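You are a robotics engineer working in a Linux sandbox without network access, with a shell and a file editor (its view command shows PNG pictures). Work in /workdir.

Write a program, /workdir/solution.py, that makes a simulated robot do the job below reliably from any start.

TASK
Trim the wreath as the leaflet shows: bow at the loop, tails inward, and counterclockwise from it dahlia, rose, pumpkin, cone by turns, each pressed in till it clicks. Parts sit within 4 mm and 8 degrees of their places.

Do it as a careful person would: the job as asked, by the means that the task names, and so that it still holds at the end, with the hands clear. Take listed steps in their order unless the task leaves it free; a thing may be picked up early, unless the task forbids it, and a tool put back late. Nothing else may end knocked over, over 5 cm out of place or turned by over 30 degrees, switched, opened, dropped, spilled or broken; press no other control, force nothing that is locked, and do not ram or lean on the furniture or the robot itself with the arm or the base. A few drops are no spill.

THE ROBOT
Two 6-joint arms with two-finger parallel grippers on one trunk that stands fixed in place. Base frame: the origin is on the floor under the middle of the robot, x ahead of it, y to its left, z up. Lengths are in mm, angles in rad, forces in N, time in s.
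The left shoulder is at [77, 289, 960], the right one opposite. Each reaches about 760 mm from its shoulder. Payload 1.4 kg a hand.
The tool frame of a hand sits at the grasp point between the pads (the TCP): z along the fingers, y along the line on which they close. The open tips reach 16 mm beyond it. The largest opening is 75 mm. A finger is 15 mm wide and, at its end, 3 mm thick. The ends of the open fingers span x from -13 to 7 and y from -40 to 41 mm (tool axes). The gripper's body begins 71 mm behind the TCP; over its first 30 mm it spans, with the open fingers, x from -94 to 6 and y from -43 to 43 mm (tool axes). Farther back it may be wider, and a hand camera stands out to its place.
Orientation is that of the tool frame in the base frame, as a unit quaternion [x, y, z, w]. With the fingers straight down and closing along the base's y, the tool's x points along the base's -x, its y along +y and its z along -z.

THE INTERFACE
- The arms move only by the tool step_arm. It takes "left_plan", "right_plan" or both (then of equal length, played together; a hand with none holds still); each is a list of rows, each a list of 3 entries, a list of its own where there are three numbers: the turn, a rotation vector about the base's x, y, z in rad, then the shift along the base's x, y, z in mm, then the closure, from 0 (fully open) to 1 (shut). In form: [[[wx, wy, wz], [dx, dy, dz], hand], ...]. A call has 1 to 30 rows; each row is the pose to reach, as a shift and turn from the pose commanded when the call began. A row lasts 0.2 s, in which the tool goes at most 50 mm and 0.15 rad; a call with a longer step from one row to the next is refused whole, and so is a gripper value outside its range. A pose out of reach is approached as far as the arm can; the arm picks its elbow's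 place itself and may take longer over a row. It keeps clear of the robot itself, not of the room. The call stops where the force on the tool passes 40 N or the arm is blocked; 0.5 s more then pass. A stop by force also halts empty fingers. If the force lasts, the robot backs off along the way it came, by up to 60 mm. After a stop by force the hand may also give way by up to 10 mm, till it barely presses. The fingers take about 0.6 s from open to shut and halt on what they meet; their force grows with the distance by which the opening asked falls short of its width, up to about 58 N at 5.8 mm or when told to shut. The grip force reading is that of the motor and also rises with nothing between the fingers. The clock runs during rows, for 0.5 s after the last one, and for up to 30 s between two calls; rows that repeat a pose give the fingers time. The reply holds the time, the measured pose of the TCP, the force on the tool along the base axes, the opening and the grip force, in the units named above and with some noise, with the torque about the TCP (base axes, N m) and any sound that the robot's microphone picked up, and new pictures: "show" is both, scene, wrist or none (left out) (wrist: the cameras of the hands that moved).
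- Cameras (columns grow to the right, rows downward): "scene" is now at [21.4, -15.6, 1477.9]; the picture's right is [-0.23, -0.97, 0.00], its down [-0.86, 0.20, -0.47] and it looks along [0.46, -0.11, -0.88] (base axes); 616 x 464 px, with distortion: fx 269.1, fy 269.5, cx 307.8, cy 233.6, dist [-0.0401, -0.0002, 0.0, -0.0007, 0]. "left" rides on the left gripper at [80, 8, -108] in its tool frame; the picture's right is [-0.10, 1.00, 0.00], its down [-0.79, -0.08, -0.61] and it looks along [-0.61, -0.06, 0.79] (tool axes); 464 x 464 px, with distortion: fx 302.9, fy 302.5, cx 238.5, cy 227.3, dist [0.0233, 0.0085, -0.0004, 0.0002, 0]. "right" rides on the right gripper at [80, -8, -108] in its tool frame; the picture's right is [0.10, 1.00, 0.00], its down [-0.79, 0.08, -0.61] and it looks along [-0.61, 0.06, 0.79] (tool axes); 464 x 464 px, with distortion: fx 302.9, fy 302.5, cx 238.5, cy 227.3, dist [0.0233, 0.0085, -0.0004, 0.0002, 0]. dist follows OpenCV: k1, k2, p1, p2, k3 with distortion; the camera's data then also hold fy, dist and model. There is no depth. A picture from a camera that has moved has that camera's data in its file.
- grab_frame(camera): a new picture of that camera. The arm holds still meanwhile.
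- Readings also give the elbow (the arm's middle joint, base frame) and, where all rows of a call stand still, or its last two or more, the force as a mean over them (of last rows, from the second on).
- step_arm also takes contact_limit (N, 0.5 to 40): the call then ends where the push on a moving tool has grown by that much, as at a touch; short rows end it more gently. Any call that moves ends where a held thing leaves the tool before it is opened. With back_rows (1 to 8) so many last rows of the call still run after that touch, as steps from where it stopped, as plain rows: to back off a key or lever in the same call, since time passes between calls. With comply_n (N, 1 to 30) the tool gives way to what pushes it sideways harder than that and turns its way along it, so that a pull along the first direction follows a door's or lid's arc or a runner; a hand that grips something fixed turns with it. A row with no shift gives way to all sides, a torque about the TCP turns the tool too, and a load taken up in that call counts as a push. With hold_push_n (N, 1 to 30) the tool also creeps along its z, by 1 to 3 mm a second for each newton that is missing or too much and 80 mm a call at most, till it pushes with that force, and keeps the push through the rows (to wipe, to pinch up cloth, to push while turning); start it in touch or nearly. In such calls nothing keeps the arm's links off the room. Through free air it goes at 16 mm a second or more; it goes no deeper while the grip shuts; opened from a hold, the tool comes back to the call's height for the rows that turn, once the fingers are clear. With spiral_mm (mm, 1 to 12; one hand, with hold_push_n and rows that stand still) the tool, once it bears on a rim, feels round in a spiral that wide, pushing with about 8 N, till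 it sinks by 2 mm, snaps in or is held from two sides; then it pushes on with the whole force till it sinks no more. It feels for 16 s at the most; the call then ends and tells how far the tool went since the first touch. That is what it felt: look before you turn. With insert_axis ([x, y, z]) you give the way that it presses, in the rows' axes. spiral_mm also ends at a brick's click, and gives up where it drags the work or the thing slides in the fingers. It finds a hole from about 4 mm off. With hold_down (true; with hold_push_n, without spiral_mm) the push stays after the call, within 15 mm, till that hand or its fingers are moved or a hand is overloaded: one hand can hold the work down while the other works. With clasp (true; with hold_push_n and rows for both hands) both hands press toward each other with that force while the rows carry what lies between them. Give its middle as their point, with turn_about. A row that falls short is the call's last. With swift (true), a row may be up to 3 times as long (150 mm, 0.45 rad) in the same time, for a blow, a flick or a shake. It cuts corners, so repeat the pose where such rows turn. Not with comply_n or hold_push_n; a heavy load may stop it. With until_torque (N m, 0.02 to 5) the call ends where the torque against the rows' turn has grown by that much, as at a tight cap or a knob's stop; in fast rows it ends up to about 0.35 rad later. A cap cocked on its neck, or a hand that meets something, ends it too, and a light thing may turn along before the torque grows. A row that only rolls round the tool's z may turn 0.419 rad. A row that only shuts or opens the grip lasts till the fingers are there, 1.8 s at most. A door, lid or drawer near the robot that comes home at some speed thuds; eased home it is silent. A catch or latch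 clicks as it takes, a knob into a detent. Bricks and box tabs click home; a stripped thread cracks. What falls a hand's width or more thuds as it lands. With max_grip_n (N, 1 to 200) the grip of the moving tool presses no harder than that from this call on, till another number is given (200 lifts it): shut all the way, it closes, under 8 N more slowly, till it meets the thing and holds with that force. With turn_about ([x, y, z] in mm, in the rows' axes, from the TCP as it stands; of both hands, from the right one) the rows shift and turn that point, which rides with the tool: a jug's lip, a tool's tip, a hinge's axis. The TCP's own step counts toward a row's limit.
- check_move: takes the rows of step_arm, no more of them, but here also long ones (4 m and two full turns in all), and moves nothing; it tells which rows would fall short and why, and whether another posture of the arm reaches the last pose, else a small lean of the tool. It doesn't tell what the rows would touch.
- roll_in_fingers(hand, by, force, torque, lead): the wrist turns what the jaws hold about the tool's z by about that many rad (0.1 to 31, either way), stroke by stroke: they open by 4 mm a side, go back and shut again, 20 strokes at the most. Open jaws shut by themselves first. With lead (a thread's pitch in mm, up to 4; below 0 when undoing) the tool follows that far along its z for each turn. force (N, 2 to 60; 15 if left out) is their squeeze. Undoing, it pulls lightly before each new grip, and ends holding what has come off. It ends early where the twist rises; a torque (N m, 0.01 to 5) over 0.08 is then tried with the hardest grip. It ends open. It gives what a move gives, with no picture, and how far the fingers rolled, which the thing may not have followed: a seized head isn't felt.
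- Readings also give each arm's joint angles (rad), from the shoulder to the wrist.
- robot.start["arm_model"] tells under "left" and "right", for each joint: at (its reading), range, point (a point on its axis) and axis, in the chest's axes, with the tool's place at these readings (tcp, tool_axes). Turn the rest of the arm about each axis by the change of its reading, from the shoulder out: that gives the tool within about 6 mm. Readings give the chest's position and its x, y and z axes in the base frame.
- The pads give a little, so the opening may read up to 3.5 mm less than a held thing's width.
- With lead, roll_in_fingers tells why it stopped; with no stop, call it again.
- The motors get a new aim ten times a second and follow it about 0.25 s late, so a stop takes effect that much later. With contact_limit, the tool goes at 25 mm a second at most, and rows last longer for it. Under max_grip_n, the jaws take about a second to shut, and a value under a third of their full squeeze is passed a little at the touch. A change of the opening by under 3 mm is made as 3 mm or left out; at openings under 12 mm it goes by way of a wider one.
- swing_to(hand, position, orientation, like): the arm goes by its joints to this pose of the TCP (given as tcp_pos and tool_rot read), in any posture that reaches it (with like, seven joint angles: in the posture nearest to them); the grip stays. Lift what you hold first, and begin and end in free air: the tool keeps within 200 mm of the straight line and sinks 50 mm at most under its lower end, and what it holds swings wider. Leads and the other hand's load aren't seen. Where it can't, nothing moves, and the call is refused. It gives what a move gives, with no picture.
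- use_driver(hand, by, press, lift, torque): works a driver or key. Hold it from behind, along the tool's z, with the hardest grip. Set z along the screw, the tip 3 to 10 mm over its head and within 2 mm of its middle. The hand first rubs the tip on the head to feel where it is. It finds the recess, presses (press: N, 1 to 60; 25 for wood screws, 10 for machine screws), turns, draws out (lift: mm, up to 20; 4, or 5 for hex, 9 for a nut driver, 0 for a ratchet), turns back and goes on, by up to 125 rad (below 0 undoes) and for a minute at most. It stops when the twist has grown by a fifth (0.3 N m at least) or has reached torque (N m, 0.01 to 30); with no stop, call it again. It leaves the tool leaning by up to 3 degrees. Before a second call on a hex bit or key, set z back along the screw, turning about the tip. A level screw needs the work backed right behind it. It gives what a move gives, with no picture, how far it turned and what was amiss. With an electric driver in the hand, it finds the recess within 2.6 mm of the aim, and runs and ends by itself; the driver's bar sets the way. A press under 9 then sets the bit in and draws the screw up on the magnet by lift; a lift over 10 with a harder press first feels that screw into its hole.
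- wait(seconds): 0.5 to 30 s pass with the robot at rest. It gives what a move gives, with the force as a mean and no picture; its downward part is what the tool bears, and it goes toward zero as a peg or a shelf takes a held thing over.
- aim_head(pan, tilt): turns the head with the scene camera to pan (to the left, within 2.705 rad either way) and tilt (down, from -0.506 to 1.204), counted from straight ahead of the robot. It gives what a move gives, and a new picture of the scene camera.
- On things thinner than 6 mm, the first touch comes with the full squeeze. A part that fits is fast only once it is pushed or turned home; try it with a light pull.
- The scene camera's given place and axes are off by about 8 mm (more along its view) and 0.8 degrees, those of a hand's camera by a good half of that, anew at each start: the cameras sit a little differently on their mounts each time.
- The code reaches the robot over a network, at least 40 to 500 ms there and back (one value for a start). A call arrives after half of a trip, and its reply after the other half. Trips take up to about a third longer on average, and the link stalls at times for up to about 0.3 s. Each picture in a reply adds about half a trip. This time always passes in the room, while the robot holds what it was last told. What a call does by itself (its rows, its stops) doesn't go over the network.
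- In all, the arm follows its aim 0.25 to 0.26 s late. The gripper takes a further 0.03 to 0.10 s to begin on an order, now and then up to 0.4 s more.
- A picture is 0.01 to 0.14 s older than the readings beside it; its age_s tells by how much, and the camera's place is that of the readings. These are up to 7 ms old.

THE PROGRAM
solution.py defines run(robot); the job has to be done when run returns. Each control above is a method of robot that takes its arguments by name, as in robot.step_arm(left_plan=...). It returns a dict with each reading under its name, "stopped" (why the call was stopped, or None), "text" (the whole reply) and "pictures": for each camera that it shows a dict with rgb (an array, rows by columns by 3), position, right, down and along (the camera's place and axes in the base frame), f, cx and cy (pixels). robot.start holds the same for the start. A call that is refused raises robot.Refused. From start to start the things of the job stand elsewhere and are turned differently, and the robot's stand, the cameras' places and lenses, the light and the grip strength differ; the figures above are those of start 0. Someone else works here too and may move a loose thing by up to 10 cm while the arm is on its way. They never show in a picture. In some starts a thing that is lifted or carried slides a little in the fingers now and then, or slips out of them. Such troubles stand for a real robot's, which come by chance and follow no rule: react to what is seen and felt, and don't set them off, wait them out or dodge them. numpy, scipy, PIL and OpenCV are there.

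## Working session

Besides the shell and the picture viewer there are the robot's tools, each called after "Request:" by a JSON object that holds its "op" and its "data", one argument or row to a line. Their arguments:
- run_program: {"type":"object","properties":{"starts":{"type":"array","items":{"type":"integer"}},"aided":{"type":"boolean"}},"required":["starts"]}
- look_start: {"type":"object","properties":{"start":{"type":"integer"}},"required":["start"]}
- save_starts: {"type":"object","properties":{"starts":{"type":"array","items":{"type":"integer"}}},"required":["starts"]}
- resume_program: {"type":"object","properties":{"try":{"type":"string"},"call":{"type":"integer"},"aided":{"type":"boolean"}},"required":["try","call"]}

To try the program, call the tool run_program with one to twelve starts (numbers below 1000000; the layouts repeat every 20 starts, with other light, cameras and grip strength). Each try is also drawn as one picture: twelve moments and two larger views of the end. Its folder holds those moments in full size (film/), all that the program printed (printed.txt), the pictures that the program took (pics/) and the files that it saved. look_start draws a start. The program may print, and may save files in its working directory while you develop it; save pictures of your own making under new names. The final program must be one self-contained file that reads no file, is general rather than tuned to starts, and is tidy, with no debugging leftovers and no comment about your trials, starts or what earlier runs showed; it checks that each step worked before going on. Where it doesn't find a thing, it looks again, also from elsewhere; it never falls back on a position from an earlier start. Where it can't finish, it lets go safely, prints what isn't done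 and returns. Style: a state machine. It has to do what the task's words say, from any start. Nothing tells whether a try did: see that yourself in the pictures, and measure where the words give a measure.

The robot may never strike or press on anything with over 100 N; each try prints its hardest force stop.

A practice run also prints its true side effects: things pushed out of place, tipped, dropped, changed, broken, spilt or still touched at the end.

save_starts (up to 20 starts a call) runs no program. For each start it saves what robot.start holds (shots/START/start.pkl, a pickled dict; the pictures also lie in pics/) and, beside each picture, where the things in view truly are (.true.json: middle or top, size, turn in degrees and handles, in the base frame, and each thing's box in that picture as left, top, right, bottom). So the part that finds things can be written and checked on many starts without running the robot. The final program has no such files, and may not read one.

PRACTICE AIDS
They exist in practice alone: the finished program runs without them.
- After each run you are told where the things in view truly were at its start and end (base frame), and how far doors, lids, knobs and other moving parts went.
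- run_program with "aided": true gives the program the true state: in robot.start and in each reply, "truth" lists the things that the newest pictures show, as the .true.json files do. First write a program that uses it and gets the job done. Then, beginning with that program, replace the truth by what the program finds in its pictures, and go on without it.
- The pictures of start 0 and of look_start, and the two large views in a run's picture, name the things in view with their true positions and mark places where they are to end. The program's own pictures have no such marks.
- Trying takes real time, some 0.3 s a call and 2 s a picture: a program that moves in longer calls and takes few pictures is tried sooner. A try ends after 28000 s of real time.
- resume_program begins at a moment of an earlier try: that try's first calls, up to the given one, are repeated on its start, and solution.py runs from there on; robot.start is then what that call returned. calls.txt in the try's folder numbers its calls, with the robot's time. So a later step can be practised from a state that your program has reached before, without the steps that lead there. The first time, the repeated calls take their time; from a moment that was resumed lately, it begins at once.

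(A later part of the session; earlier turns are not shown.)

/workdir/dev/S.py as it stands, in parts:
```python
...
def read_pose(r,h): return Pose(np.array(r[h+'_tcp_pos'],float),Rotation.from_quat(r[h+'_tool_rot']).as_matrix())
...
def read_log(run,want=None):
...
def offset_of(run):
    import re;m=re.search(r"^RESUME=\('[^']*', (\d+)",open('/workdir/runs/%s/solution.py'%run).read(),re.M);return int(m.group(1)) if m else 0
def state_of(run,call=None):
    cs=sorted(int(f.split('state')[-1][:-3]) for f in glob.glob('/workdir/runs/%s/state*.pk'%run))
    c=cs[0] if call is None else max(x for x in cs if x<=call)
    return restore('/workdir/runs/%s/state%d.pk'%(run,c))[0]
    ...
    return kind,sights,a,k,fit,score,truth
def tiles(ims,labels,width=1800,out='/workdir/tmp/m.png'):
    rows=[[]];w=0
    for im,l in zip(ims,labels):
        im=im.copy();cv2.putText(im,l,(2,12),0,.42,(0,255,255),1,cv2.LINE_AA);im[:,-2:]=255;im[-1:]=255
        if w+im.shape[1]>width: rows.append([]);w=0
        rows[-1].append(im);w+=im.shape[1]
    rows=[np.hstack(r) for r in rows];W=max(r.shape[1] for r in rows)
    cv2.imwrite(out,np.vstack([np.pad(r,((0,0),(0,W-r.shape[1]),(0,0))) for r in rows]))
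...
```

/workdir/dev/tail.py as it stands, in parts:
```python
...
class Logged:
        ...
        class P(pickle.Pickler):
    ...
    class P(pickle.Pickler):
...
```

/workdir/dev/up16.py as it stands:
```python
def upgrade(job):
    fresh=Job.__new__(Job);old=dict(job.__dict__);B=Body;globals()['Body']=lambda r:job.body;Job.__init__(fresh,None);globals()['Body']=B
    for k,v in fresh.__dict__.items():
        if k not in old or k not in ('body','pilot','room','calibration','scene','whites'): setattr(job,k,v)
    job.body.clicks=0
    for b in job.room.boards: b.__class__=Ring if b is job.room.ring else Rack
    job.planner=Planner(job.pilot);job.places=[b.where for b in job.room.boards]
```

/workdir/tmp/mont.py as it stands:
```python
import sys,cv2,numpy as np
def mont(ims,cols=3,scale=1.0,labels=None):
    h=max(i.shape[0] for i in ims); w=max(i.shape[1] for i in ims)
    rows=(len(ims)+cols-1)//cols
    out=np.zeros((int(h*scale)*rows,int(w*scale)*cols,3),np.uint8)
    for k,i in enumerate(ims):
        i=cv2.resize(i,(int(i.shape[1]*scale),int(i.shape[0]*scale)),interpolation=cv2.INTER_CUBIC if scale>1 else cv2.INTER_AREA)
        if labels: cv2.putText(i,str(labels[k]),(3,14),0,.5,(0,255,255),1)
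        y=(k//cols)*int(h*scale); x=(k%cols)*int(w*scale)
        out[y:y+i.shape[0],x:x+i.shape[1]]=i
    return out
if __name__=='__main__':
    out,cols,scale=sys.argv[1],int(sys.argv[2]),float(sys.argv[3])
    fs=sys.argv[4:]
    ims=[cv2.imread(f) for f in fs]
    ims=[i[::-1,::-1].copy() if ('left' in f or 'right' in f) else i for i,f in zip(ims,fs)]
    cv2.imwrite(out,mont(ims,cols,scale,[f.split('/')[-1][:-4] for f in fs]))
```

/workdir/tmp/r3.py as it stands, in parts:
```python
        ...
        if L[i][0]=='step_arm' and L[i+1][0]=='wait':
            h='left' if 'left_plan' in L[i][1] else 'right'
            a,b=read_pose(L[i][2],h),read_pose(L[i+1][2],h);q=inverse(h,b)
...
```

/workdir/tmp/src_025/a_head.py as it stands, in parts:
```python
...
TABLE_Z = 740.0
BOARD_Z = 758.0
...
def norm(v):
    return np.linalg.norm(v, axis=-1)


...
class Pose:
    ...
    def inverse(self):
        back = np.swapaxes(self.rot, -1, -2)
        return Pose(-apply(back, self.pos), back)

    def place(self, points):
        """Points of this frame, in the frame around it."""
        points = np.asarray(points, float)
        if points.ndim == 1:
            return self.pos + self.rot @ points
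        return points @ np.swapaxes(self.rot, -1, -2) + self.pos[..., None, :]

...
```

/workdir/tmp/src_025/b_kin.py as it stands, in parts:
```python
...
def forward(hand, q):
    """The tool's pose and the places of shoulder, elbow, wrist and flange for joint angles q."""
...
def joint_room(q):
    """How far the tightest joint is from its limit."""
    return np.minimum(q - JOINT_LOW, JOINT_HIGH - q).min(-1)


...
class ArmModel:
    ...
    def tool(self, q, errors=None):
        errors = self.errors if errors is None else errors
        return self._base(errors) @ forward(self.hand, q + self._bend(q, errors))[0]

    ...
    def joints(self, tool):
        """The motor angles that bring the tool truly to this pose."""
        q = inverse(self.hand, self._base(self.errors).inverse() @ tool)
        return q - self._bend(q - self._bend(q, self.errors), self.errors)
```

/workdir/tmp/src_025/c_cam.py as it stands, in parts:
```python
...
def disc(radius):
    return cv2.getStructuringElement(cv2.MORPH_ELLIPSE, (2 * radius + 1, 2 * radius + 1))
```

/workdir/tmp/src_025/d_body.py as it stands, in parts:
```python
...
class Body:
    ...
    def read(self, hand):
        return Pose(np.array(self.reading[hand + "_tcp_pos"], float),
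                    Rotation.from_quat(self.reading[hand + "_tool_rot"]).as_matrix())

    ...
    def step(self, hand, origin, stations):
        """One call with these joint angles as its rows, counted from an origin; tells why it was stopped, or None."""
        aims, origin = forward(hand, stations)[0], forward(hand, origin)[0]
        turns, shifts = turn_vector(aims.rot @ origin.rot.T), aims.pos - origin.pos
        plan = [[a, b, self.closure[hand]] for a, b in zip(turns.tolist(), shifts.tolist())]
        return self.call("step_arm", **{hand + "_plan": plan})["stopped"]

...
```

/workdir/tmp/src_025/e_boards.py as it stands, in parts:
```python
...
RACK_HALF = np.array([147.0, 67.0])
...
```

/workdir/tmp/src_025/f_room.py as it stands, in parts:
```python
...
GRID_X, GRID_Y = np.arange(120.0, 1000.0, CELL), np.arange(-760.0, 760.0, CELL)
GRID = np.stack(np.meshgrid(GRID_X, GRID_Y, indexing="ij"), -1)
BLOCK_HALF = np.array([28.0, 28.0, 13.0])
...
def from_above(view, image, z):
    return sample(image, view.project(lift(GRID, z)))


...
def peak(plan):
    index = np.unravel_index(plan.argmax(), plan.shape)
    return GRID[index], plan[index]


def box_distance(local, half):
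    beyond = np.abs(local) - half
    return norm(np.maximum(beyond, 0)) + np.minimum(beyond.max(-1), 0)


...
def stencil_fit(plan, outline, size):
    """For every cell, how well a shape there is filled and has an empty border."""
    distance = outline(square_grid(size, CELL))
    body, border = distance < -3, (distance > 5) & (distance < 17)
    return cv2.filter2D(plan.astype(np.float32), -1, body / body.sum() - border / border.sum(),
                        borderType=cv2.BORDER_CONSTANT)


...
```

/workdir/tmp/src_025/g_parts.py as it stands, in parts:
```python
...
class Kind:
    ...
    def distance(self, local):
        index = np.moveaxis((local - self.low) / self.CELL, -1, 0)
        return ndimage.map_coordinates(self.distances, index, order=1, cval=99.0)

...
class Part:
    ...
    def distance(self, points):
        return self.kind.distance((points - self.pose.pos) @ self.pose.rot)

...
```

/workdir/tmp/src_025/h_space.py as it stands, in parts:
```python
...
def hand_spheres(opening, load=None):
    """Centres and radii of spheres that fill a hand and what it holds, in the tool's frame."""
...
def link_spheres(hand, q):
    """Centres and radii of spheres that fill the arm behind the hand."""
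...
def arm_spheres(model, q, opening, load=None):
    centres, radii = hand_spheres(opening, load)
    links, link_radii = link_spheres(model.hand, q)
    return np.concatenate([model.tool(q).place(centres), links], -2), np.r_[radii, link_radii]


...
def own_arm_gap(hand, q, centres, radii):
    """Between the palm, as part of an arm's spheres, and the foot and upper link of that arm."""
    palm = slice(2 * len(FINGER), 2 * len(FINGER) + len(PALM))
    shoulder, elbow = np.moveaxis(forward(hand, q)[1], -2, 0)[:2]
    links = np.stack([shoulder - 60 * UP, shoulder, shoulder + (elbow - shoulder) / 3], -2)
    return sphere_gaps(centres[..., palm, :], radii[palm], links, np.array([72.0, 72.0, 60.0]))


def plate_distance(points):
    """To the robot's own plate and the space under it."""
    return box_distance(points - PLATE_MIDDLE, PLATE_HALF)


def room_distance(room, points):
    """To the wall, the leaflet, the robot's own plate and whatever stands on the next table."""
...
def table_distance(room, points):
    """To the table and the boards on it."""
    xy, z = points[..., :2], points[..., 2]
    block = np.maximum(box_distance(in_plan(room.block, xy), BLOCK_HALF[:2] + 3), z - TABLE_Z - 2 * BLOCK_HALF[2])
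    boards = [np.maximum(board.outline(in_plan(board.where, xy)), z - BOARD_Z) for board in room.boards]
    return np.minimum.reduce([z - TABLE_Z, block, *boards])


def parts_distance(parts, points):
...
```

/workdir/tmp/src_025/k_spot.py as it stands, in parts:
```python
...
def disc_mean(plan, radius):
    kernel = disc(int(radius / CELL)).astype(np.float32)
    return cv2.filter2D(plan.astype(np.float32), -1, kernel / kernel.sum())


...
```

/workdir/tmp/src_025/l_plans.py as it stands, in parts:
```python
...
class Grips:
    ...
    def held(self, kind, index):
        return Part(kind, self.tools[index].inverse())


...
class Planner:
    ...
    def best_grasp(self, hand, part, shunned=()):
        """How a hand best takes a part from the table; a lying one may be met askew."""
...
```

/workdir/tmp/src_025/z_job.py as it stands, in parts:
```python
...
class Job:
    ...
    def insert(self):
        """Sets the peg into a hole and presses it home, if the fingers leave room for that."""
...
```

View /workdir/runs/025_start12/film.png

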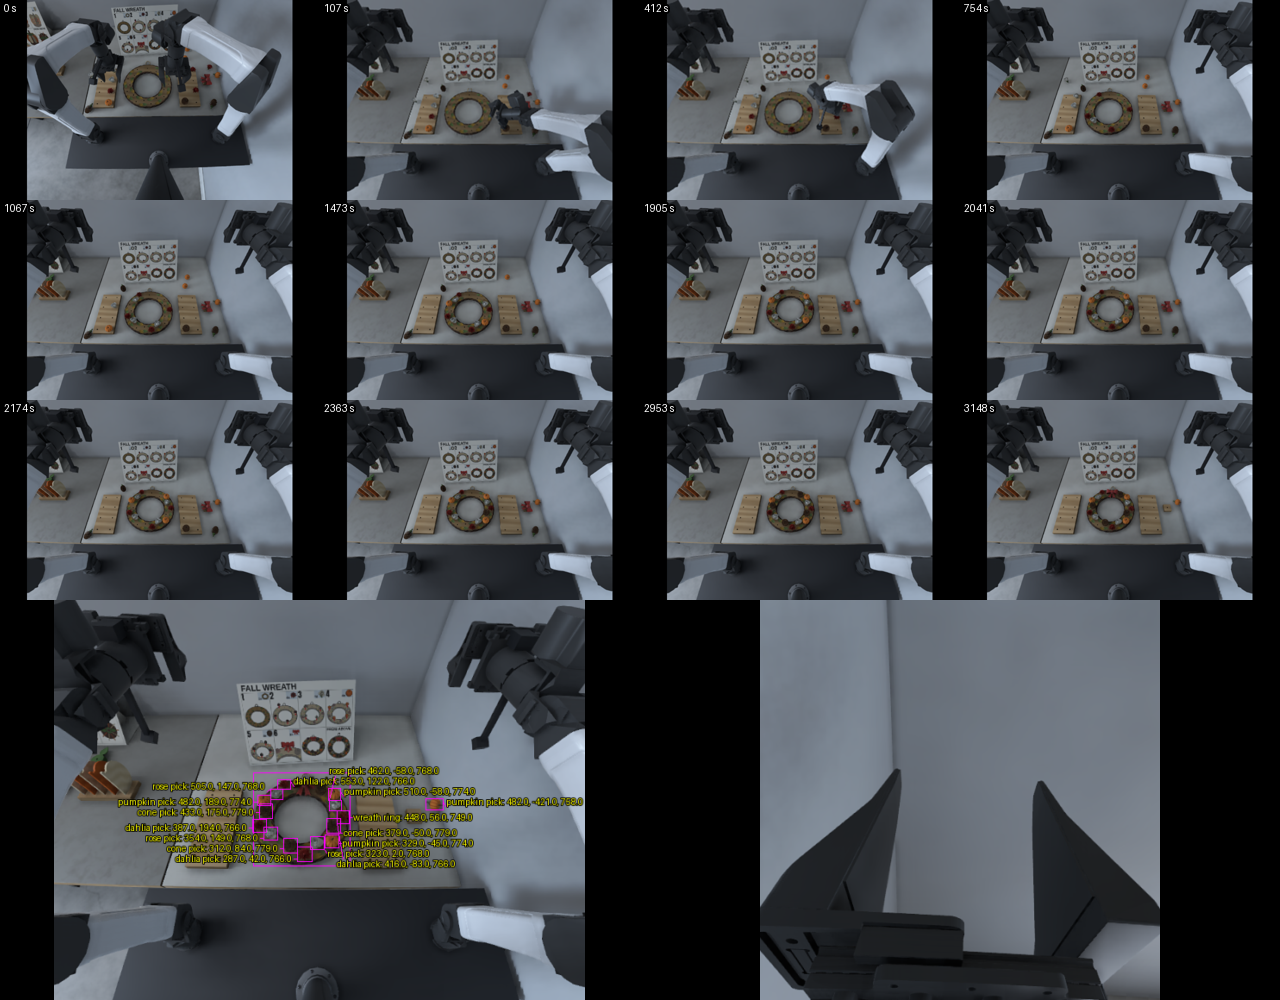

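```bash
cd /workdir; cat > tmp/r10.py <<'EOF'
import sys,glob,re;sys.path.insert(0,'/workdir/dev')
from S import *
for a in sys.argv[1:]:
    run,c=a.split(':');job=state_of(run,int(c));P=job.planner;hand=job.hand;part=job.part;kind=part.kind;model=job.body.models[hand]
    print(run,kind.name,part.middle,'axis',part.axis,'wall',P.room.wall,'block',P.room.block,'near',[(p.kind.name,p.middle) for p in P.loose if norm(p.middle-part.middle)<130])
    t=time.time();g=P.best_grasp(hand,part);print('  cost',g.cost,'t %.1f'%(time.time()-t))
    if np.isfinite(g.cost):
        q=model.joints(g.tool);c,r=arm_spheres(model,q,g.opening);td=table_distance(P.room,c)-r;rd=room_distance(P.room,c)-r
        print('  z',g.tool.rot[:,2],'y',g.tool.rot[:,1],'held',g.held.middle,g.held.axis,'open',g.opening,'room',joint_room(q),'tab',td.min(),td.argmin(),'wall',rd.min(),rd.argmin(),'parts',(parts_distance(P.loose,c)-r).min(),'own',(part.distance(c)-r).min())
EOF
python3 tmp/r10.py 025_start12:818 025_start34:640 025_start16:900 025_start25:830 025_start25:705 025_start9:865 025_start30:1210; grep -h "^== pick" runs/025_start34/dev.txt | tr '\n' ' ' | cut -c1-700
```

```text
025_start12 pumpkin [ 479.96 -418.4   757.74] axis [-0.59 -0.64  0.49] wall -434.0 block [ 484. -416.    0.] near [('bow', array([ 435.95, -334.9 ,  777.17]))]
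  cost inf t 0.8
025_start34 pumpkin [ 425.99 -420.78  758.55] axis [-0.8   0.27  0.53] wall -438.0 block [ 436. -334.    0.] near [('bow', array([ 320.42, -388.82,  768.66]))]
  cost 6.529754829672752 t 0.8
  z [ 0.21 -0.72 -0.66] y [0.96 0.01 0.29] held [-0.48 -0.5  13.28] [-0.34 -0.61 -0.71] open 61.0 room 0.626754536876097 tab 3.682147951274601 43 wall 1.7364435156902687 78 parts 4.1920166015625 own 9.050045013427734
025_start16 pumpkin [ 549.08 -402.66  759.34] axis [0.87 0.07 0.5 ] wall -448.0 block [ 540. -354.    0.] near [('bow', array([ 497.99, -329.08,  771.12]))]
  cost 5.225009144194569 t 0.4
  z [ 0.07 -0.69 -0.72] y [ 0.87  0.39 -0.3 ] held [ 0.03 -0.65  8.74] [-0.69  0.63 -0.34] open 61.0 room 0.6936108794786957 tab 1.1940085750321714 2 wall 15.455302566253579 78 parts 8.015512466430664 own 8.166135787963867
025_start25 pumpkin [ 741.72 -297.17  758.51] axis [-0.27 -0.82  0.51] wall -490.0 block [ 480. -386.    0.] near []
  cost 4.94274247296463 t 0.3
  z [ 0.61  0.31 -0.73] y [-0.77  0.48 -0.43] held [ 0.16 -0.31 13.06] [ 0.46 -0.4  -0.79] open 52.0 room 0.10495496864411347 tab 1.7053097369955594 2 wall 47.82243327014231 57 parts 33.0 own 4.077081680297852
025_start25 pumpkin [ 463.28 -444.04  758.63] axis [ 0.75 -0.41  0.52] wall -490.0 block [ 480. -386.    0.] near []
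  cost 3.3961410815117703 t 0.5
  z [ 0.36 -0.64 -0.68] y [0.92 0.37 0.15] held [-0.25 -0.48  5.16] [-0.77  0.62  0.18] open 61.0 room 0.7420461579170485 tab 1.6132159467424572 98 wall 5.85698775019813 78 parts 33.0 own 8.606169700622559
025_start9 pumpkin [ 716.54 -418.5   758.72] axis [0.51 0.68 0.53] wall -540.0 block [ 540. -440.    0.] near []
  cost 3.274143535298739 t 0.3
  z [ 0.72 -0.06 -0.69] y [-0.2   0.94 -0.29] held [ 0.08 -0.36  8.57] [-0.93  0.38 -0.04] open 52.0 room 0.34892548009222013 tab 2.1305030991766216 2 wall 52.12834970035715 11 parts 7.58558464050293 own 3.4847116470336914
025_start30 cone [ 527.77 -386.07  757.44] axis [-0.99  0.08  0.1 ] wall -536.0 block [ 520. -436.    0.] near []
  cost 3.3140016451582035 t 0.3
  z [ 0.24 -0.18 -0.95] y [ 0.06  0.98 -0.17] held [26.78 -0.    1.25] [ 0.94  0.   -0.34] open 26.0 room 0.5346916092225289 tab -0.36302448110882324 15 wall 77.57330675721597 106 parts 33.0 own 2.3094263076782227
== pick #106 t 188.80 cpu 19 mb 213 11:48:16 == pick #160 t 288.70 cpu 25 mb 213 11:51:41 == pick #219 t 383.90 cpu 30 mb 213 11:54:57 == pick #272 t 470.80 cpu 35 mb 213 11:57:38 == pick #328 t 559.50 cpu 39 mb 213 12:00:23 == pick #389 t 655.20 cpu 44 mb 213 12:03:16 == pick #448 t 747.50 cpu 48 mb 213 12:06:22 == pick #503 t 838.80 cpu 54 mb 213 12:09:03 == pick #571 t 952.40 cpu 60 mb 213 12:12:16 == pick #640 t 1061.40 cpu 67 mb 213 12:14:56 == pick #753 t 1266.80 cpu 76 mb 213 12:20:45 == pick #841 t 1416.90 cpu 83 mb 213 12:25:49 == pick #947 t 1599.60 cpu 91 mb 213 12:31:56 == pick #1000 t 1686.20 cpu 97 mb 213 12:34:13 == pick #1123 t 1909.30 cpu 110 mb 213 12:40:16 == pick #1178 t 
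```

```bash
cd /workdir; cat > tmp/w1.py <<'EOF'
import sys,glob,re;sys.path.insert(0,'/workdir/dev')
from S import *
runs=sorted(glob.glob('/workdir/runs/02[45]_start*'))+['/workdir/runs/021_start%d'%i for i in (1,3,8)]
ims=[];D=[]
for r in runs:
    run=r.split('/')[-1];job=state_of(run);v=job.scene;room=job.room;D.append((run,v,room))
    top=from_above(v,v.rgb,TABLE_Z)[...,::-1].copy()
    right=min(k.where[1] for k in room.racks);cx=room.ring.where[0]
    i=int((cx-GRID_X[0])/2);j=int((right-GRID_Y[0])/2)
    cv2.circle(top,(int((room.block[1]-GRID_Y[0])/2),int((room.block[0]-GRID_X[0])/2)),3,(0,255,0),-1)
    w=int((room.wall-GRID_Y[0])/2);top[::6,w]=(0,255,255)
    c=top[i-100:i+100,max(j-160,0):j+10][::-1,::-1];c=np.ascontiguousarray(np.pad(c,((0,0),(0,170-c.shape[1]),(0,0))))
    c=np.clip(c*(170./np.median(c)),0,255).astype(np.uint8)
    cv2.putText(c,run[1:3]+'_'+run[9:],(2,12),0,.45,(255,0,0),1);ims.append(c)
    print(run,'wall-rack %.0f'%(room.wall-right),'block-rack',(room.block[:2]-min(room.racks,key=lambda k:k.where[1]).where[:2]).round(),end='; ')
ims+=[0*ims[0]]*(-len(ims)%7)
cv2.imwrite('/workdir/tmp/m.png',np.vstack([np.hstack(ims[i:i+7]) for i in range(0,len(ims),7)]))
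EOF
python3 tmp/w1.py
```

```text
024_start0 wall-rack -233 block-rack [  37. -131.]; 024_start11 wall-rack -231 block-rack [  54. -131.]; 024_start16 wall-rack -239 block-rack [  39. -143.]; 024_start17 wall-rack -237 block-rack [190. -97.]; 024_start2 wall-rack -239 block-rack [  38. -135.]; 024_start4 wall-rack -243 block-rack [  42. -135.]; 024_start5 wall-rack -240 block-rack [  38. -136.]; 024_start6 wall-rack -234 block-rack [  40. -132.]; 024_start7 wall-rack -239 block-rack [  39. -133.]; 024_start9 wall-rack -238 block-rack [  38. -136.]; 025_start0 wall-rack -233 block-rack [  37. -131.]; 025_start12 wall-rack -235 block-rack [  87. -217.]; 025_start15 wall-rack -233 block-rack [  41. -131.]; 025_start16 wall-rack -239 block-rack [  38. -145.]; 025_start18 wall-rack -239 block-rack [  38. -133.]; 025_start19 wall-rack -244 block-rack [  48. -136.]; 025_start25 wall-rack -237 block-rack [  38. -133.]; 025_start30 wall-rack -235 block-rack [  36. -135.]; 025_start33 wall-rack -236 block-rack [  37. -134.]; 025_start34 wall-rack -238 block-rack [  39. -134.]; 025_start4 wall-rack -241 block-rack [  42. -135.]; 025_start9 wall-rack -236 block-rack [  35. -136.]; 021_start1 wall-rack -239 block-rack [  37. -133.]; 021_start3 wall-rack -235 block-rack [  38. -133.]; 021_start8 wall-rack -231 block-rack [  38. -127.]; 
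```

View /workdir/tmp/m.png

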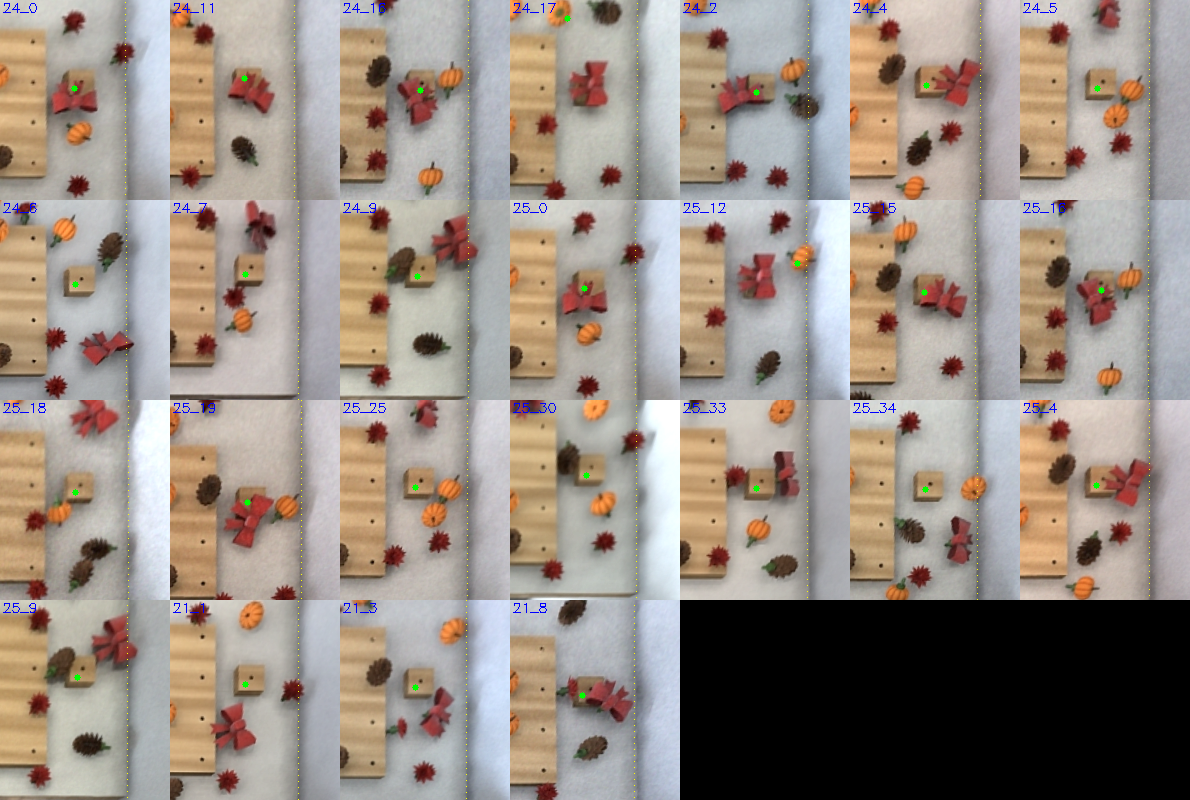

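```bash
cd /workdir; cat > tmp/w2.py <<'EOF'
import sys,glob,re;sys.path.insert(0,'/workdir/dev')
from S import *
runs=sorted(glob.glob('/workdir/runs/02[45]_start*'))+['/workdir/runs/021_start%d'%i for i in (1,3,8)]
for r in runs:
    run=r.split('/')[-1];job=state_of(run);view=job.scene;room=job.room
    top = from_above(view, view.rgb, BOARD_Z).astype(np.float32) + 1
    middle = (np.abs(GRID[..., 0] - 560) < 240) & (np.abs(GRID[..., 1]) < 400)
    plain = top.max(2) < 1.3 * top.min(2)
    top /= np.median(top[middle & plain], 0)
    red, green, blue = np.moveaxis(top, 2, 0)
    wood = (blue < 0.75 * red) & (green > 0.66 * red) & (green < 0.92 * red) & (red > 0.55)
    rk=min(room.racks,key=lambda k:k.where[1]);right=rk.where[1]-RACK_HALF[1]
    ok=(GRID[..., 0] > room.front + 15) & (GRID[..., 1] > room.wall) & (GRID[..., 1] < right-14)
    orange=(green<0.66*red)&(blue<0.7*green)&(red>.55)
    w2=wood&ok&~(cv2.dilate(orange.astype(np.uint8),disc(3))>0)
    out=[]
    for w in (wood&ok,w2):
        b,s=peak(stencil_fit(w, lambda xy: box_distance(xy, BLOCK_HALF[:2]), 46) * (GRID[..., 1] < right - 30));out+=[(b-rk.where[:2]).round(),'%.2f'%s]
    b,s=peak(disc_mean((green<0.6*red)&ok&(blue>0.75*green),40));out+=[(b-rk.where[:2]).round(),'%.2f'%s]
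    print(run,*out)
EOF
python3 tmp/w2.py
```

```text
024_start0 [  37. -131.] 0.66 [  37. -131.] 0.66 [   3. -119.] 0.60
024_start11 [  54. -131.] 0.31 [  54. -131.] 0.31 [  14. -137.] 0.64
024_start16 [  39. -143.] 0.47 [  39. -139.] 0.50 [   5. -125.] 0.65
024_start17 [ 190. -105.] 0.13 [ 46. -99.] 0.06 [  44. -135.] 0.69
024_start2 [  38. -135.] 0.64 [  38. -135.] 0.67 [  18. -101.] 0.41
024_start4 [  42. -135.] 0.76 [  42. -135.] 0.76 [  36. -187.] 0.66
024_start5 [  38. -136.] 0.93 [  38. -136.] 0.98 [ 186. -144.] 0.36
024_start6 [  40. -132.] 0.91 [  40. -132.] 0.91 [ -92. -180.] 0.52
024_start7 [  39. -133.] 0.97 [  39. -133.] 0.97 [ 129. -147.] 0.32
024_start9 [  38. -136.] 0.91 [  38. -136.] 0.91 [  92. -198.] 0.75
025_start0 [  37. -131.] 0.67 [  37. -131.] 0.67 [   3. -119.] 0.60
025_start12 [  87. -217.] 0.19 [ 45. -99.] 0.08 [  47. -133.] 0.68
025_start15 [  41. -131.] 0.44 [  41. -131.] 0.44 [  15. -159.] 0.63
025_start16 [  38. -145.] 0.50 [  38. -137.] 0.52 [   2. -123.] 0.64
025_start18 [  38. -133.] 0.95 [  38. -133.] 0.98 [ 182. -161.] 0.71
025_start19 [  48. -136.] 0.45 [  48. -136.] 0.45 [  -0. -128.] 0.67
025_start25 [  38. -133.] 0.92 [  38. -133.] 0.98 [ 186. -143.] 0.37
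025_start30 [  36. -135.] 0.96 [  36. -135.] 0.98 [  70. -227.] 0.15
025_start33 [  37. -134.] 0.98 [  37. -134.] 0.98 [  53. -182.] 0.35
025_start34 [  39. -134.] 0.98 [  39. -134.] 0.98 [ -73. -192.] 0.43
025_start4 [  42. -135.] 0.77 [  42. -135.] 0.77 [  36. -187.] 0.66
025_start9 [  35. -136.] 0.91 [  35. -136.] 0.91 [  91. -198.] 0.73
021_start1 [  37. -133.] 0.94 [  37. -133.] 0.94 [ -59. -107.] 0.62
021_start3 [  38. -133.] 0.94 [  38. -133.] 0.94 [ -24. -167.] 0.42
021_start8 [  38. -127.] 0.52 [  38. -127.] 0.50 [  16. -167.] 0.65
```

```bash
cd /workdir; cat tmp/seg.sh; tmp/seg.sh 025_start12 505 520 | cut -c1-520; echo; tmp/seg.sh 025_start12 872 905 | cut -c1-420
```

```text
#!/bin/bash
# seg.sh RUN a b : log lines between calls a and b
awk -v a=$2 -v b=$3 '{ if (match($0,/^   #[0-9]+/)) n=substr($1,2)+0; if (n>=a && n<=b) print }' /workdir/runs/$1/dev.txt | grep -v -e ' wait ' | cut -c1-${4:-230}
   #506 grab_frame {'camera': 'left'}
  holes [10 11  0 14 16 15 28 27] True moved [-0.  -0.6  0. ] slid 0.72 stems 25.37 34.29
   #507 l  5 [-0.4 -0.7 -1.1] -> [301.7   1.9 881.6] F [ 0.3 -0.5 -0.2] w 37.1 54.9 t 928.0 
   #509 l  4 [ -0.8  -0.2 -63.6] -> [301.3   0.1 822.1] F [-0.1  0.4  0.1] w 37.1 54.1 t 931.0 
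   #510 l  3 [ -1.    1.9 -12.8] -> [300.3   2.7 808.3] F [ 0.  -0.4  0.8] w 37.1 54.4 t 932.5 
   #511 l  2 [1.1 0.2 1. ] -> [300.8   3.  808.2] F [-0.5  0.2  0.2] w 37.1 54.5 t 933.7 
   #512 l  5 [ -8.5  10.5 -16.8] -> [300.5   2.8 800.2] F [ 0.9 -1.2  0.6] w 37.1 54.6 t 935.6 
  partly [-1.4  0.5 -5.6] [ 0.9 -1.2  0.6]
   #513 l  7 [-4.4  5.1 -8.3] -> [300.4   3.  795.8] F [ 0.9 -1.7  1.4] w 37.1 54.3 t 937.8 
PECK [-0.8  0.5  2.4] [-2.   0.7 -9.9] surface 0.00 [ 0.9 -1.7  1.4]
   #514 l  5 [ 11.7 -15.6   7.8] -> [300.9   2.1 793.4] F [-0.4  1.   1.7] w 37.1 54.7 t 939.7 
  lowered [  0.1   0.2 -12.5] of 14.00
   #515 l  24 [0. 0. 0.] -> [299.5   1.9 789.5] F [-2.4  1.5 12.8] w 37.1 54.6 t 942.8 ["left hand out of reach, approached as far as the arm can: row 11 (row 11: the arm would meet the robot's body; short by 5.0 mm and 0.017 rad)
PRESS 19.80 slant 0.27 lag 59.67 [ -1.5   0.6 -16.3] [-2.4  1.5 12.8]
   #516 l  2 [-0.2 -0.4 -1.6] -> [299.8   2.1 789.5] F [-5.  -0.1 14. ] w 37.1 54.3 t 944.0 
DONE 10 pecks 1 room 9.95 tip [ -1.    0.8 -16.3]
   #517 l  2 [0. 0. 0.] -> [300.5   2.4 785.1] F [ 0.6 -0.2 -0.1] w 46.0 0.1 t 945.1 ['stopped in row 1 (left hand): the force on the tool passed its limit at 40 N (the readings are from after the stop); the commanded pose is now 
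   #518 l  6 [ 0.6  0.9 74. ] -> [296.8   9.4 852. ] F [-0.3  0.9 -1.4] w 46.0 0.0 t 947.2 
   #519 l  2 [0. 0. 0.] -> [296.8   8.5 852.9] F [ 0.4 -0.9  0.8] w 74.9 0.1 t 948.6 
== choose #519 t 948.60 cpu 51 mb 213 12:12:19
   #520 l  16 [188.1 291.6 412.7] -> [ 486.2  298.7 1265.2] F [ 1.  -0.8 -0.1] w 74.9 0.1 t 952.7 

SEAT 7 cost 1.19 z [ 0.9  1.5 -9.8]
   #873 r  17 [-167.    86.2  -33. ] -> [239.7 166.3 887.8] F [ 0.  -0.6 -0.7] w 40.2 54.8 t 1598.1 
   #877 grab_frame {'camera': 'right'}
  holes [19  8  7] True moved [0.  0.7 0. ] slid 0.00 stems 0.00 0.00
   #878 r  3 [ 37.6 -14.9  -4.2] -> [275.4 151.6 883.6] F [ 0.2  1.7 -0.1] w 40.2 54.8 t 1604.4 
   #880 r  4 [  2.2  -0.3 -66.9] -> [276.2 153.2 817.7] F [-0.5 -2.   0.4] w 40.2 54.6 t 1607.3 
   #881 r  3 [ 0.9 -2.1 -9.8] -> [278.4 149.3 807.1] F [-0.5  1.2  0.2] w 40.2 55.2 t 1608.9 
   #882 r  2 [-1.4  1.8  0.8] -> [277.1 150.7 807. ] F [-0.1  0.6  0.6] w 40.2 55.2 t 1610.2 
   #883 r  2 [-1.6  1.1  0.9] -> [276.4 151.7 806.7] F [ 1.5 -0.5  0. ] w 40.2 55.1 t 1611.4 
   #884 r  2 [-0.9  0.1  1.2] -> [275.6 151.  806. ] F [ 0.3 -0.2 -0.3] w 40.2 54.7 t 1612.6 
   #885 r  5 [ -5.8  -9.  -18.5] -> [275.6 151.3 800.9] F [ 0.2 -0.7 -0.7] w 40.2 54.6 t 1614.0 ["right hand out of reach, approached as far as the arm can: row 3 (row 3: the arm would meet the robot's body; short by 6.0 mm and 0.
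  partly [-0.7 -0.7 -3.5] [ 0.2 -0.7 -0.7]
   #886 r  7 [-3.5 -4.3 -7.7] -> [274.7 152.  800.8] F [1.3 0.3 0.4] w 40.2 54.9 t 1616.0 ["right hand out of reach, approached as far as the arm can: row 5 (row 5: the arm would meet the robot's body; short by 3.0 mm and 0.017 ra
  partly [-0.9 -0.3 -3.6] [1.3 0.3 0.4]
   #887 r  9 [-3.3 -4.5 -6.3] -> [275.3 152.2 801.4] F [ 0.  -1.1  0.2] w 40.2 55.3 t 1618.2 ["right hand out of reach, approached as far as the arm can: row 7 (row 7: the arm would meet the robot's body; short by 5.0 mm and 0.017
PECK [-0.1 -1.4  1.6] [-0.4  0.3 -3.1] surface 0.00 [ 0.  -1.1  0.2]
   #888 r  6 [13.5 19.1 30.3] -> [286.7 170.7 828.5] F [ 0.6  0.3 -0.3] w 40.2 53.9 t 1620.3 
   #889 r  4 [-10.1 -18.4 -24.7] -> [277.  155.1 807.2] F [-0.3  0.8  0.3] w 40.2 55.3 t 1622.0 
   #890 r  2 [-0.1 -2.9 -3.4] -> [276.5 152.3 803.6] F [-0.5 -0.4  0. ] w 40.2 54.6 t 1623.3 
   #891 r  2 [ 1.5 -0.7  0.2] -> [278.  150.6 803.8] F [-1.  -2.  -0.5] w 40.2 54.6 t 1624.5 
   #892 r  5 [ -5.9  -9.1 -19.4] -> [276.4 150.8 790.6] F [0.9 0.9 0.5] w 40.2 54.7 t 1626.4 
PECK [ 0.7 -1.  -0.6] [ -1.1  -1.3 -13.7] surface -3.10 [0.9 0.9 0.5]
   #893 r  4 [3.8 8.9 5.1] -> [277.  151.5 791.1] F [-1.2  0.2  1.5] w 40.2 55.0 t 1628.1 
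  lowered [  1.   -0.8 -13.3] of 14.00
   #894 r  24 [0. 0. 0.] -> [276.6 151.  789.5] F [-0.6 -0.8  6.4] w 40.2 55.2 t 1630.0 ["right hand out of reach, approached as far as the arm can: row 5 (row 5: the arm would meet the robot's body; short by 9.0 mm and 0.017 rad)
PRESS 22.00 slant 0.27 lag 77.86 [  0.8  -1.4 -14.9] [-0.6 -0.8  6.4]
   #895 r  24 [0. 0. 0.] -> [276.6 151.  789.5] F [-1.1 -1.   6.9] w 40.2 54.8 t 1631.1 ["right hand out of reach, approached as far as the arm can: row 1 (row 1: the arm would meet the robot's body; short by 8.0 mm and 0.017 rad)
PRESS 28.00 slant 0.27 lag 98.58 [  0.8  -1.4 -14.9] [-1.1 -1.   6.9]
   #896 r  2 [-0.1 -0.1 -0.7] -> [276.6 151.1 789.5] F [-2.2  0.   7.8] w 40.2 55.0 t 1632.3 
SET 7 pecks 2 room 4.42 tip [  0.9  -1.4 -14.9]
   #897 r  2 [0. 0. 0.] -> [276.4 151.5 791.4] F [ 0.5 -0.2  0.3] w 49.1 0.1 t 1634.0 
   #898 r  5 [ -4.  -12.7  72.9] -> [274.2 148.3 787.9] F [ 0.2 -1.3 -0.2] w 49.1 0.3 t 1635.1 ["right hand out of reach, approached as far as the arm can: row 1 (row 1: the arm would meet the robot's body; short by 9.0 mm and 0.0
   #899 r  2 [0. 0. 0.] -> [273.6 146.9 787.1] F [ 0.7 -0.7  0. ] w 74.9 0.1 t 1636.6 
== examine #899 t 1636.60 cpu 94 mb 213 12:31:42
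   #900 r  25 [245.4 -28.7 233.7] -> [ 517.9  117.1 1013.4] F [1.1 1.1 1.6] w 74.9 0.0 t 1642.7 
   #901 r  10 [-282.5   30.2 -154.9] -> [239.1 147.2 865. ] F [-0.5  2.7  0.3] w 74.9 0.1 t 1645.6 
   #905 grab_frame {'camera': 'right'}
```

```bash
cd /workdir; cat > tmp/o1.py <<'EOF'
import sys,glob,re;sys.path.insert(0,'/workdir/dev')
from S import *
for r in sorted(glob.glob('/workdir/runs/02[1-5]_start*')):
    run=r.split('/')[-1]
    if not os.path.exists(r+'/dev.txt') or 'out of reach, appr' not in open(r+'/dev.txt').read(): continue
    L=read_log(run,());off=offset_of(run);job=state_of(run)
    for i,(n,k,rp) in enumerate(L):
        if 'out of reach, appr' in rp['text'] and n=='step_arm':
            h='left' if 'left_plan' in k else 'right';q=inverse(h,read_pose(rp,h))
            c,ra=hand_spheres(rp[h+'_width']);c=forward(h,q)[0].place(c);lc,lr=link_spheres(h,q);c=np.vstack([c,lc]);ra=np.r_[ra,lr]
            g=plate_distance(c)-ra
            t=[l for l in rp['text'].split('\n') if 'out of reach' in l][0]
            print(run[1:3]+'_'+run[9:],i+off,h[0],len(k[h+'_plan']),'gap %.0f'%g.min(),g.argmin(),c[g.argmin()].round(),'own %.0f'%own_arm_gap(h,q,c,ra),rp['stopped'] and 'STOP',t[t.index('can:')+4:][:100 if i+off!=515 else 900])
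EOF
python3 tmp/o1.py
```

```text
21_1 1028 r 5 gap -5 37 [ 179. -186.  867.] own 66 None  row 3 (row 3: the arm would meet the robot's body; short by 9.0 mm and 0.0 rad)
21_1 1029 r 4 gap -5 37 [ 179. -186.  867.] own 66 None  row 1 (row 1: the arm would meet the robot's body; short by 11.0 mm and 0.0 rad)
21_1 1030 r 4 gap -5 37 [ 179. -186.  867.] own 66 None  row 1 (row 1: the arm would meet the robot's body; short by 11.0 mm and 0.0 rad)
21_14 443 l 6 gap -16 37 [168. 361. 874.] own 28 None  row 3 (row 3: the arm would meet the robot's body; short by 15.0 mm and 0.0 rad)
21_14 444 l 5 gap -16 37 [168. 361. 874.] own 28 None  row 1 (row 1: the arm would meet the robot's body; short by 13.0 mm and 0.0 rad)
21_14 445 l 5 gap -16 37 [168. 361. 874.] own 28 None  row 1 (row 1: the arm would meet the robot's body; short by 13.0 mm and 0.0 rad)
21_14 1093 r 2 gap 58 106 [ 184. -225. 1002.] own 344 None  row 1 (row 1: the arm can't take that pose from this posture; short by 18.0 mm and 0.0 rad)
21_14 1105 r 10 gap 74 106 [ 171. -217. 1018.] own 346 None  row 7 (row 7: the arm can't take that pose from this posture; short by 30.0 mm and 0.052 rad)
21_14 1119 r 9 gap 70 106 [ 173. -217. 1014.] own 346 None  row 7 (row 7: the arm can't take that pose from this posture; short by 44.0 mm and 0.07 rad)
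21_3 549 l 6 gap -9 78 [175. 192. 865.] own 61 None  row 5 (row 5: the arm would meet the robot's body; short by 11.0 mm and 0.0 rad)
21_3 550 l 3 gap -9 78 [175. 192. 865.] own 61 None  row 1 (row 1: the arm would meet the robot's body; short by 11.0 mm and 0.0 rad)
21_3 551 l 3 gap -9 78 [175. 192. 865.] own 61 None  row 1 (row 1: the arm would meet the robot's body; short by 11.0 mm and 0.0 rad)
24_0 1391 l 16 gap 48 98 [ 53. 129. 961.] own 60 None  row 15 (row 15: the arm would meet the robot's body; short by 29.0 mm and 0.14 rad)
24_0 1392 l 3 gap 48 98 [ 53. 129. 961.] own 60 None  row 1 (row 1: the arm would meet the robot's body; short by 16.0 mm and 0.07 rad)
25_12 515 l 24 gap 1 98 [192.  89. 840.] own 146 None  row 11 (row 11: the arm would meet the robot's body; short by 5.0 mm and 0.017 rad)
25_12 885 r 5 gap -4 97 [188. 165. 894.] own 295 None  row 3 (row 3: the arm would meet the robot's body; short by 6.0 mm and 0.017 rad)
25_12 886 r 7 gap -5 97 [187. 165. 894.] own 295 None  row 5 (row 5: the arm would meet the robot's body; short by 3.0 mm and 0.017 rad)
25_12 887 r 9 gap -5 97 [187. 165. 895.] own 295 None  row 7 (row 7: the arm would meet the robot's body; short by 5.0 mm and 0.017 rad)
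25_12 894 r 24 gap -3 97 [189. 165. 883.] own 296 None  row 5 (row 5: the arm would meet the robot's body; short by 9.0 mm and 0.017 rad)
25_12 895 r 24 gap -3 97 [189. 165. 883.] own 296 None  row 1 (row 1: the arm would meet the robot's body; short by 8.0 mm and 0.017 rad)
25_12 898 r 5 gap -4 84 [184. 140. 856.] own 296 None  row 1 (row 1: the arm would meet the robot's body; short by 9.0 mm and 0.0 rad)
```

```bash
cd /workdir; tmp/seg.sh 025_start18 83 350 | grep -v "^   #" | grep -v -e partly -e "^==" -e spots | cut -c1-200 | head -70
```

```text
EXAMINE dahlia right [ 282.3 -245.8  769.3] tilt 0.01 score 903.53 head 0.53 stem 24.04 true ([276.0, -252.0, 762.0], 0, 157.0)
GRASP right cost 0.52 [ 282.3 -245.8  777.3] z [ -0.   0. -10.] open 66.00 axis in hand [ -0.   0. -10.]
  last look 918.60
INSPECT right w 44.80 middle [-1.6  1.6  6.2] axis [  0.1   0.  -10. ] tip moved [-1.9  1.4 -1.7] score 527.79 head 0.36 stem 43.16 doubt 2.60 1.74
INSPECT right w 44.80 middle [-2.   4.4  6.7] axis [  0.    0.2 -10. ] tip moved [-0.4  2.1  0.5] score 690.85 head 0.35 stem 93.17 doubt 1.95 1.42
  seat cost 0.47
SEAT 13 cost 0.47 z [  0.2   0.1 -10. ]
  holes [12 16 14 13 15 28 31] True moved [0.  0.4 0. ] slid 1.13 stems 0.00 0.00
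PECK [-1.3  0.5  1.3] [-1.3 -2.2 -2.3] surface 0.00 [ 0.3 -0.5  2.8]
PECK [ 0.5 -1.2 -0.9] [-0.2 -1.7 -2.3] surface -2.30 [-0.6 -1.1  4.4]
PECK [ 0.5  0.5 -0.5] [ 0.7  0.5 -2. ] surface -2.32 [0.7 1.1 4.3]
PECK [-0.1  1.4  0.2] [ 1.1  1.4 -2.1] surface -2.30 [-0.1 -0.1  3.3]
PECK [ 1.5 -1.   0.4] [ 1.3 -1.7 -2.2] surface -2.18 [-0.3 -0.1  3.9]
PECK [-2.4 -0.1 -0.8] [-2.  -0.  -2.1] surface -2.25 [-1.2  0.   4.1]
PECK [ 1.5  0.4 -0.4] [ 2.3  0.3 -2.2] surface -2.17 [2.2 0.5 5.3]
PECK [-1.7  2.4 -0.2] [-2.5  2.  -2.1] surface -2.21 [-1.1 -1.5  4.2]
PECK [0.4 2.2 0.4] [ 0.1  1.4 -2.1] surface -2.17 [-0.6  0.   4.7]
PECK [-0.4 -1.1  0.9] [ 0.9 -0.5 -2. ] surface -2.14 [-0.2 -0.2  3.7]
SETBACK the dahlia didn't find its hole 
INSPECT right w 44.40 middle [-1.6  0.3  7.1] axis [-0.4  1.2 -9.9] tip moved [ 1.9 -7.   0.2] score 658.23 head 0.46 stem 39.95 doubt 2.93 1.51
INSPECT right w 44.40 middle [-1.5  2.5  6.4] axis [  0.    0.4 -10. ] tip moved [-1.2  4.7 -0.4] score 680.29 head 0.34 stem 85.59 doubt 2.07 1.48
  seat cost 2.00
SEAT 13 cost 0.50 z [  0.3   0.2 -10. ]
  holes [12 16 14 13 28 15 31] True moved [0. 0. 0.] slid 0.63 stems 0.00 0.00
PECK [-1.4 -0.1  4.2] [-0.1 -0.7 -1.7] surface 0.00 [0.2 0.5 3.3]
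PECK [0.2 0.6 2.3] [ 2.3  0.9 -1.8] surface -1.72 [0.1 0.9 5.1]
PECK [ 0.2 -1.7 -0.7] [ 0.1 -2.1 -1.8] surface -1.77 [0.5 0.3 3.5]
PECK [-0.9  1.6 -0.4] [-0.9  1.5 -1.6] surface -1.75 [ 1.2 -0.5  5.8]
PECK [ 0.7 -1.8  0.7] [ 1.1 -1.4 -1.9] surface -1.74 [ 0.3 -0.9  3.6]
PECK [ 0.1  1.6 -0.7] [ 0.9  1.8 -1.8] surface -1.75 [0.1 1.1 5.3]
PECK [-3.2 -2.   0.1] [-2.5 -2.2 -2.2] surface -1.75 [-0.2 -0.7  4.8]
PECK [ 3.4 -0.9  0.8] [ 2.7 -1.6 -1.9] surface -1.76 [0.4 0.6 4.9]
PECK [-2.4 -0.1 -0.6] [-1.2 -0.  -1.7] surface -1.79 [0.  0.2 2.6]
PECK [1.9 0.1 0.3] [ 1.6  0.1 -2. ] surface -1.76 [0.5 0.8 3. ]
SETBACK the dahlia didn't find its hole 
INSPECT right w 44.00 middle [-1.4  2.9  7.2] axis [ -0.1   0.8 -10. ] tip moved [ 0.4 -0.8  0.7] score 686.08 head 0.50 stem 47.78 doubt 3.64 1.55
INSPECT right w 44.00 middle [-1.7  4.7  7.6] axis [ -0.    0.8 -10. ] tip moved [-0.4  1.8  0.4] score 822.52 head 0.43 stem 96.14 doubt 2.88 1.56
INSPECT right w 44.00 middle [-1.4  1.9  6.6] axis [ -0.    0.6 -10. ] tip moved [ 0.2 -2.6 -1. ] score 690.51 head 0.33 stem 125.91 doubt 1.65 1.23
  seat cost 3.55
PASS right cost 1.39 width 46.00 axis in taker [9.4 0.  3.4] giver z [ 3.8  8.6 -3.4] taker z [ 2.6 -8.  -5.5]
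  giver pushed 0.15
INSPECT left w 46.60 middle [ 0.5  0.9 11.4] axis [ 9.2 -0.4  3.9] tip moved [-0.1  2.1  2.6] score 995.66 head 0.65 stem 49.49 doubt 2.09 1.56
  seat cost inf
PASS left cost 0.34 width 46.00 axis in taker [-1.7  0.  -9.8] giver z [ 1.7 -9.2 -3.4] taker z [ 7.6  6.3 -1.9]
  giver pushed 0.26
INSPECT right w 44.80 middle [0.2 0.6 8.6] axis [-1.8  1.4 -9.7] tip moved [-0.4 -3.5  0.9] score 822.53 head 0.42 stem 48.22 doubt 2.34 1.46
INSPECT right w 44.80 middle [-0.2 -1.9  8.2] axis [-2.   0.4 -9.8] tip moved [ 0.2  0.4 -0.2] score 959.84 head 0.36 stem 72.90 doubt 1.40 1.05
  seat cost 0.29
SEAT 13 cost 0.29 z [ 2.  -0.5 -9.8]
  holes [12 28 13 14 30 29 16  0 15 31] True moved [-0.2 -0.2  0. ] slid 1.05 stems 9.23 12.70
PECK [-0.1 -0.7  2.8] [  0.2  -1.8 -10.8] surface 0.00 [ 0.4  1.  -0.2]
  lowered [  0.8  -0.6 -13.3] of 14.00
PRESS 22.00 slant 0.15 lag 72.44 [ -0.1   1.  -15. ] [ 0.4 -1.3  1.3]
DONE 13 pecks 1 room 6.15 tip [  0.1   0.8 -15.3]
```

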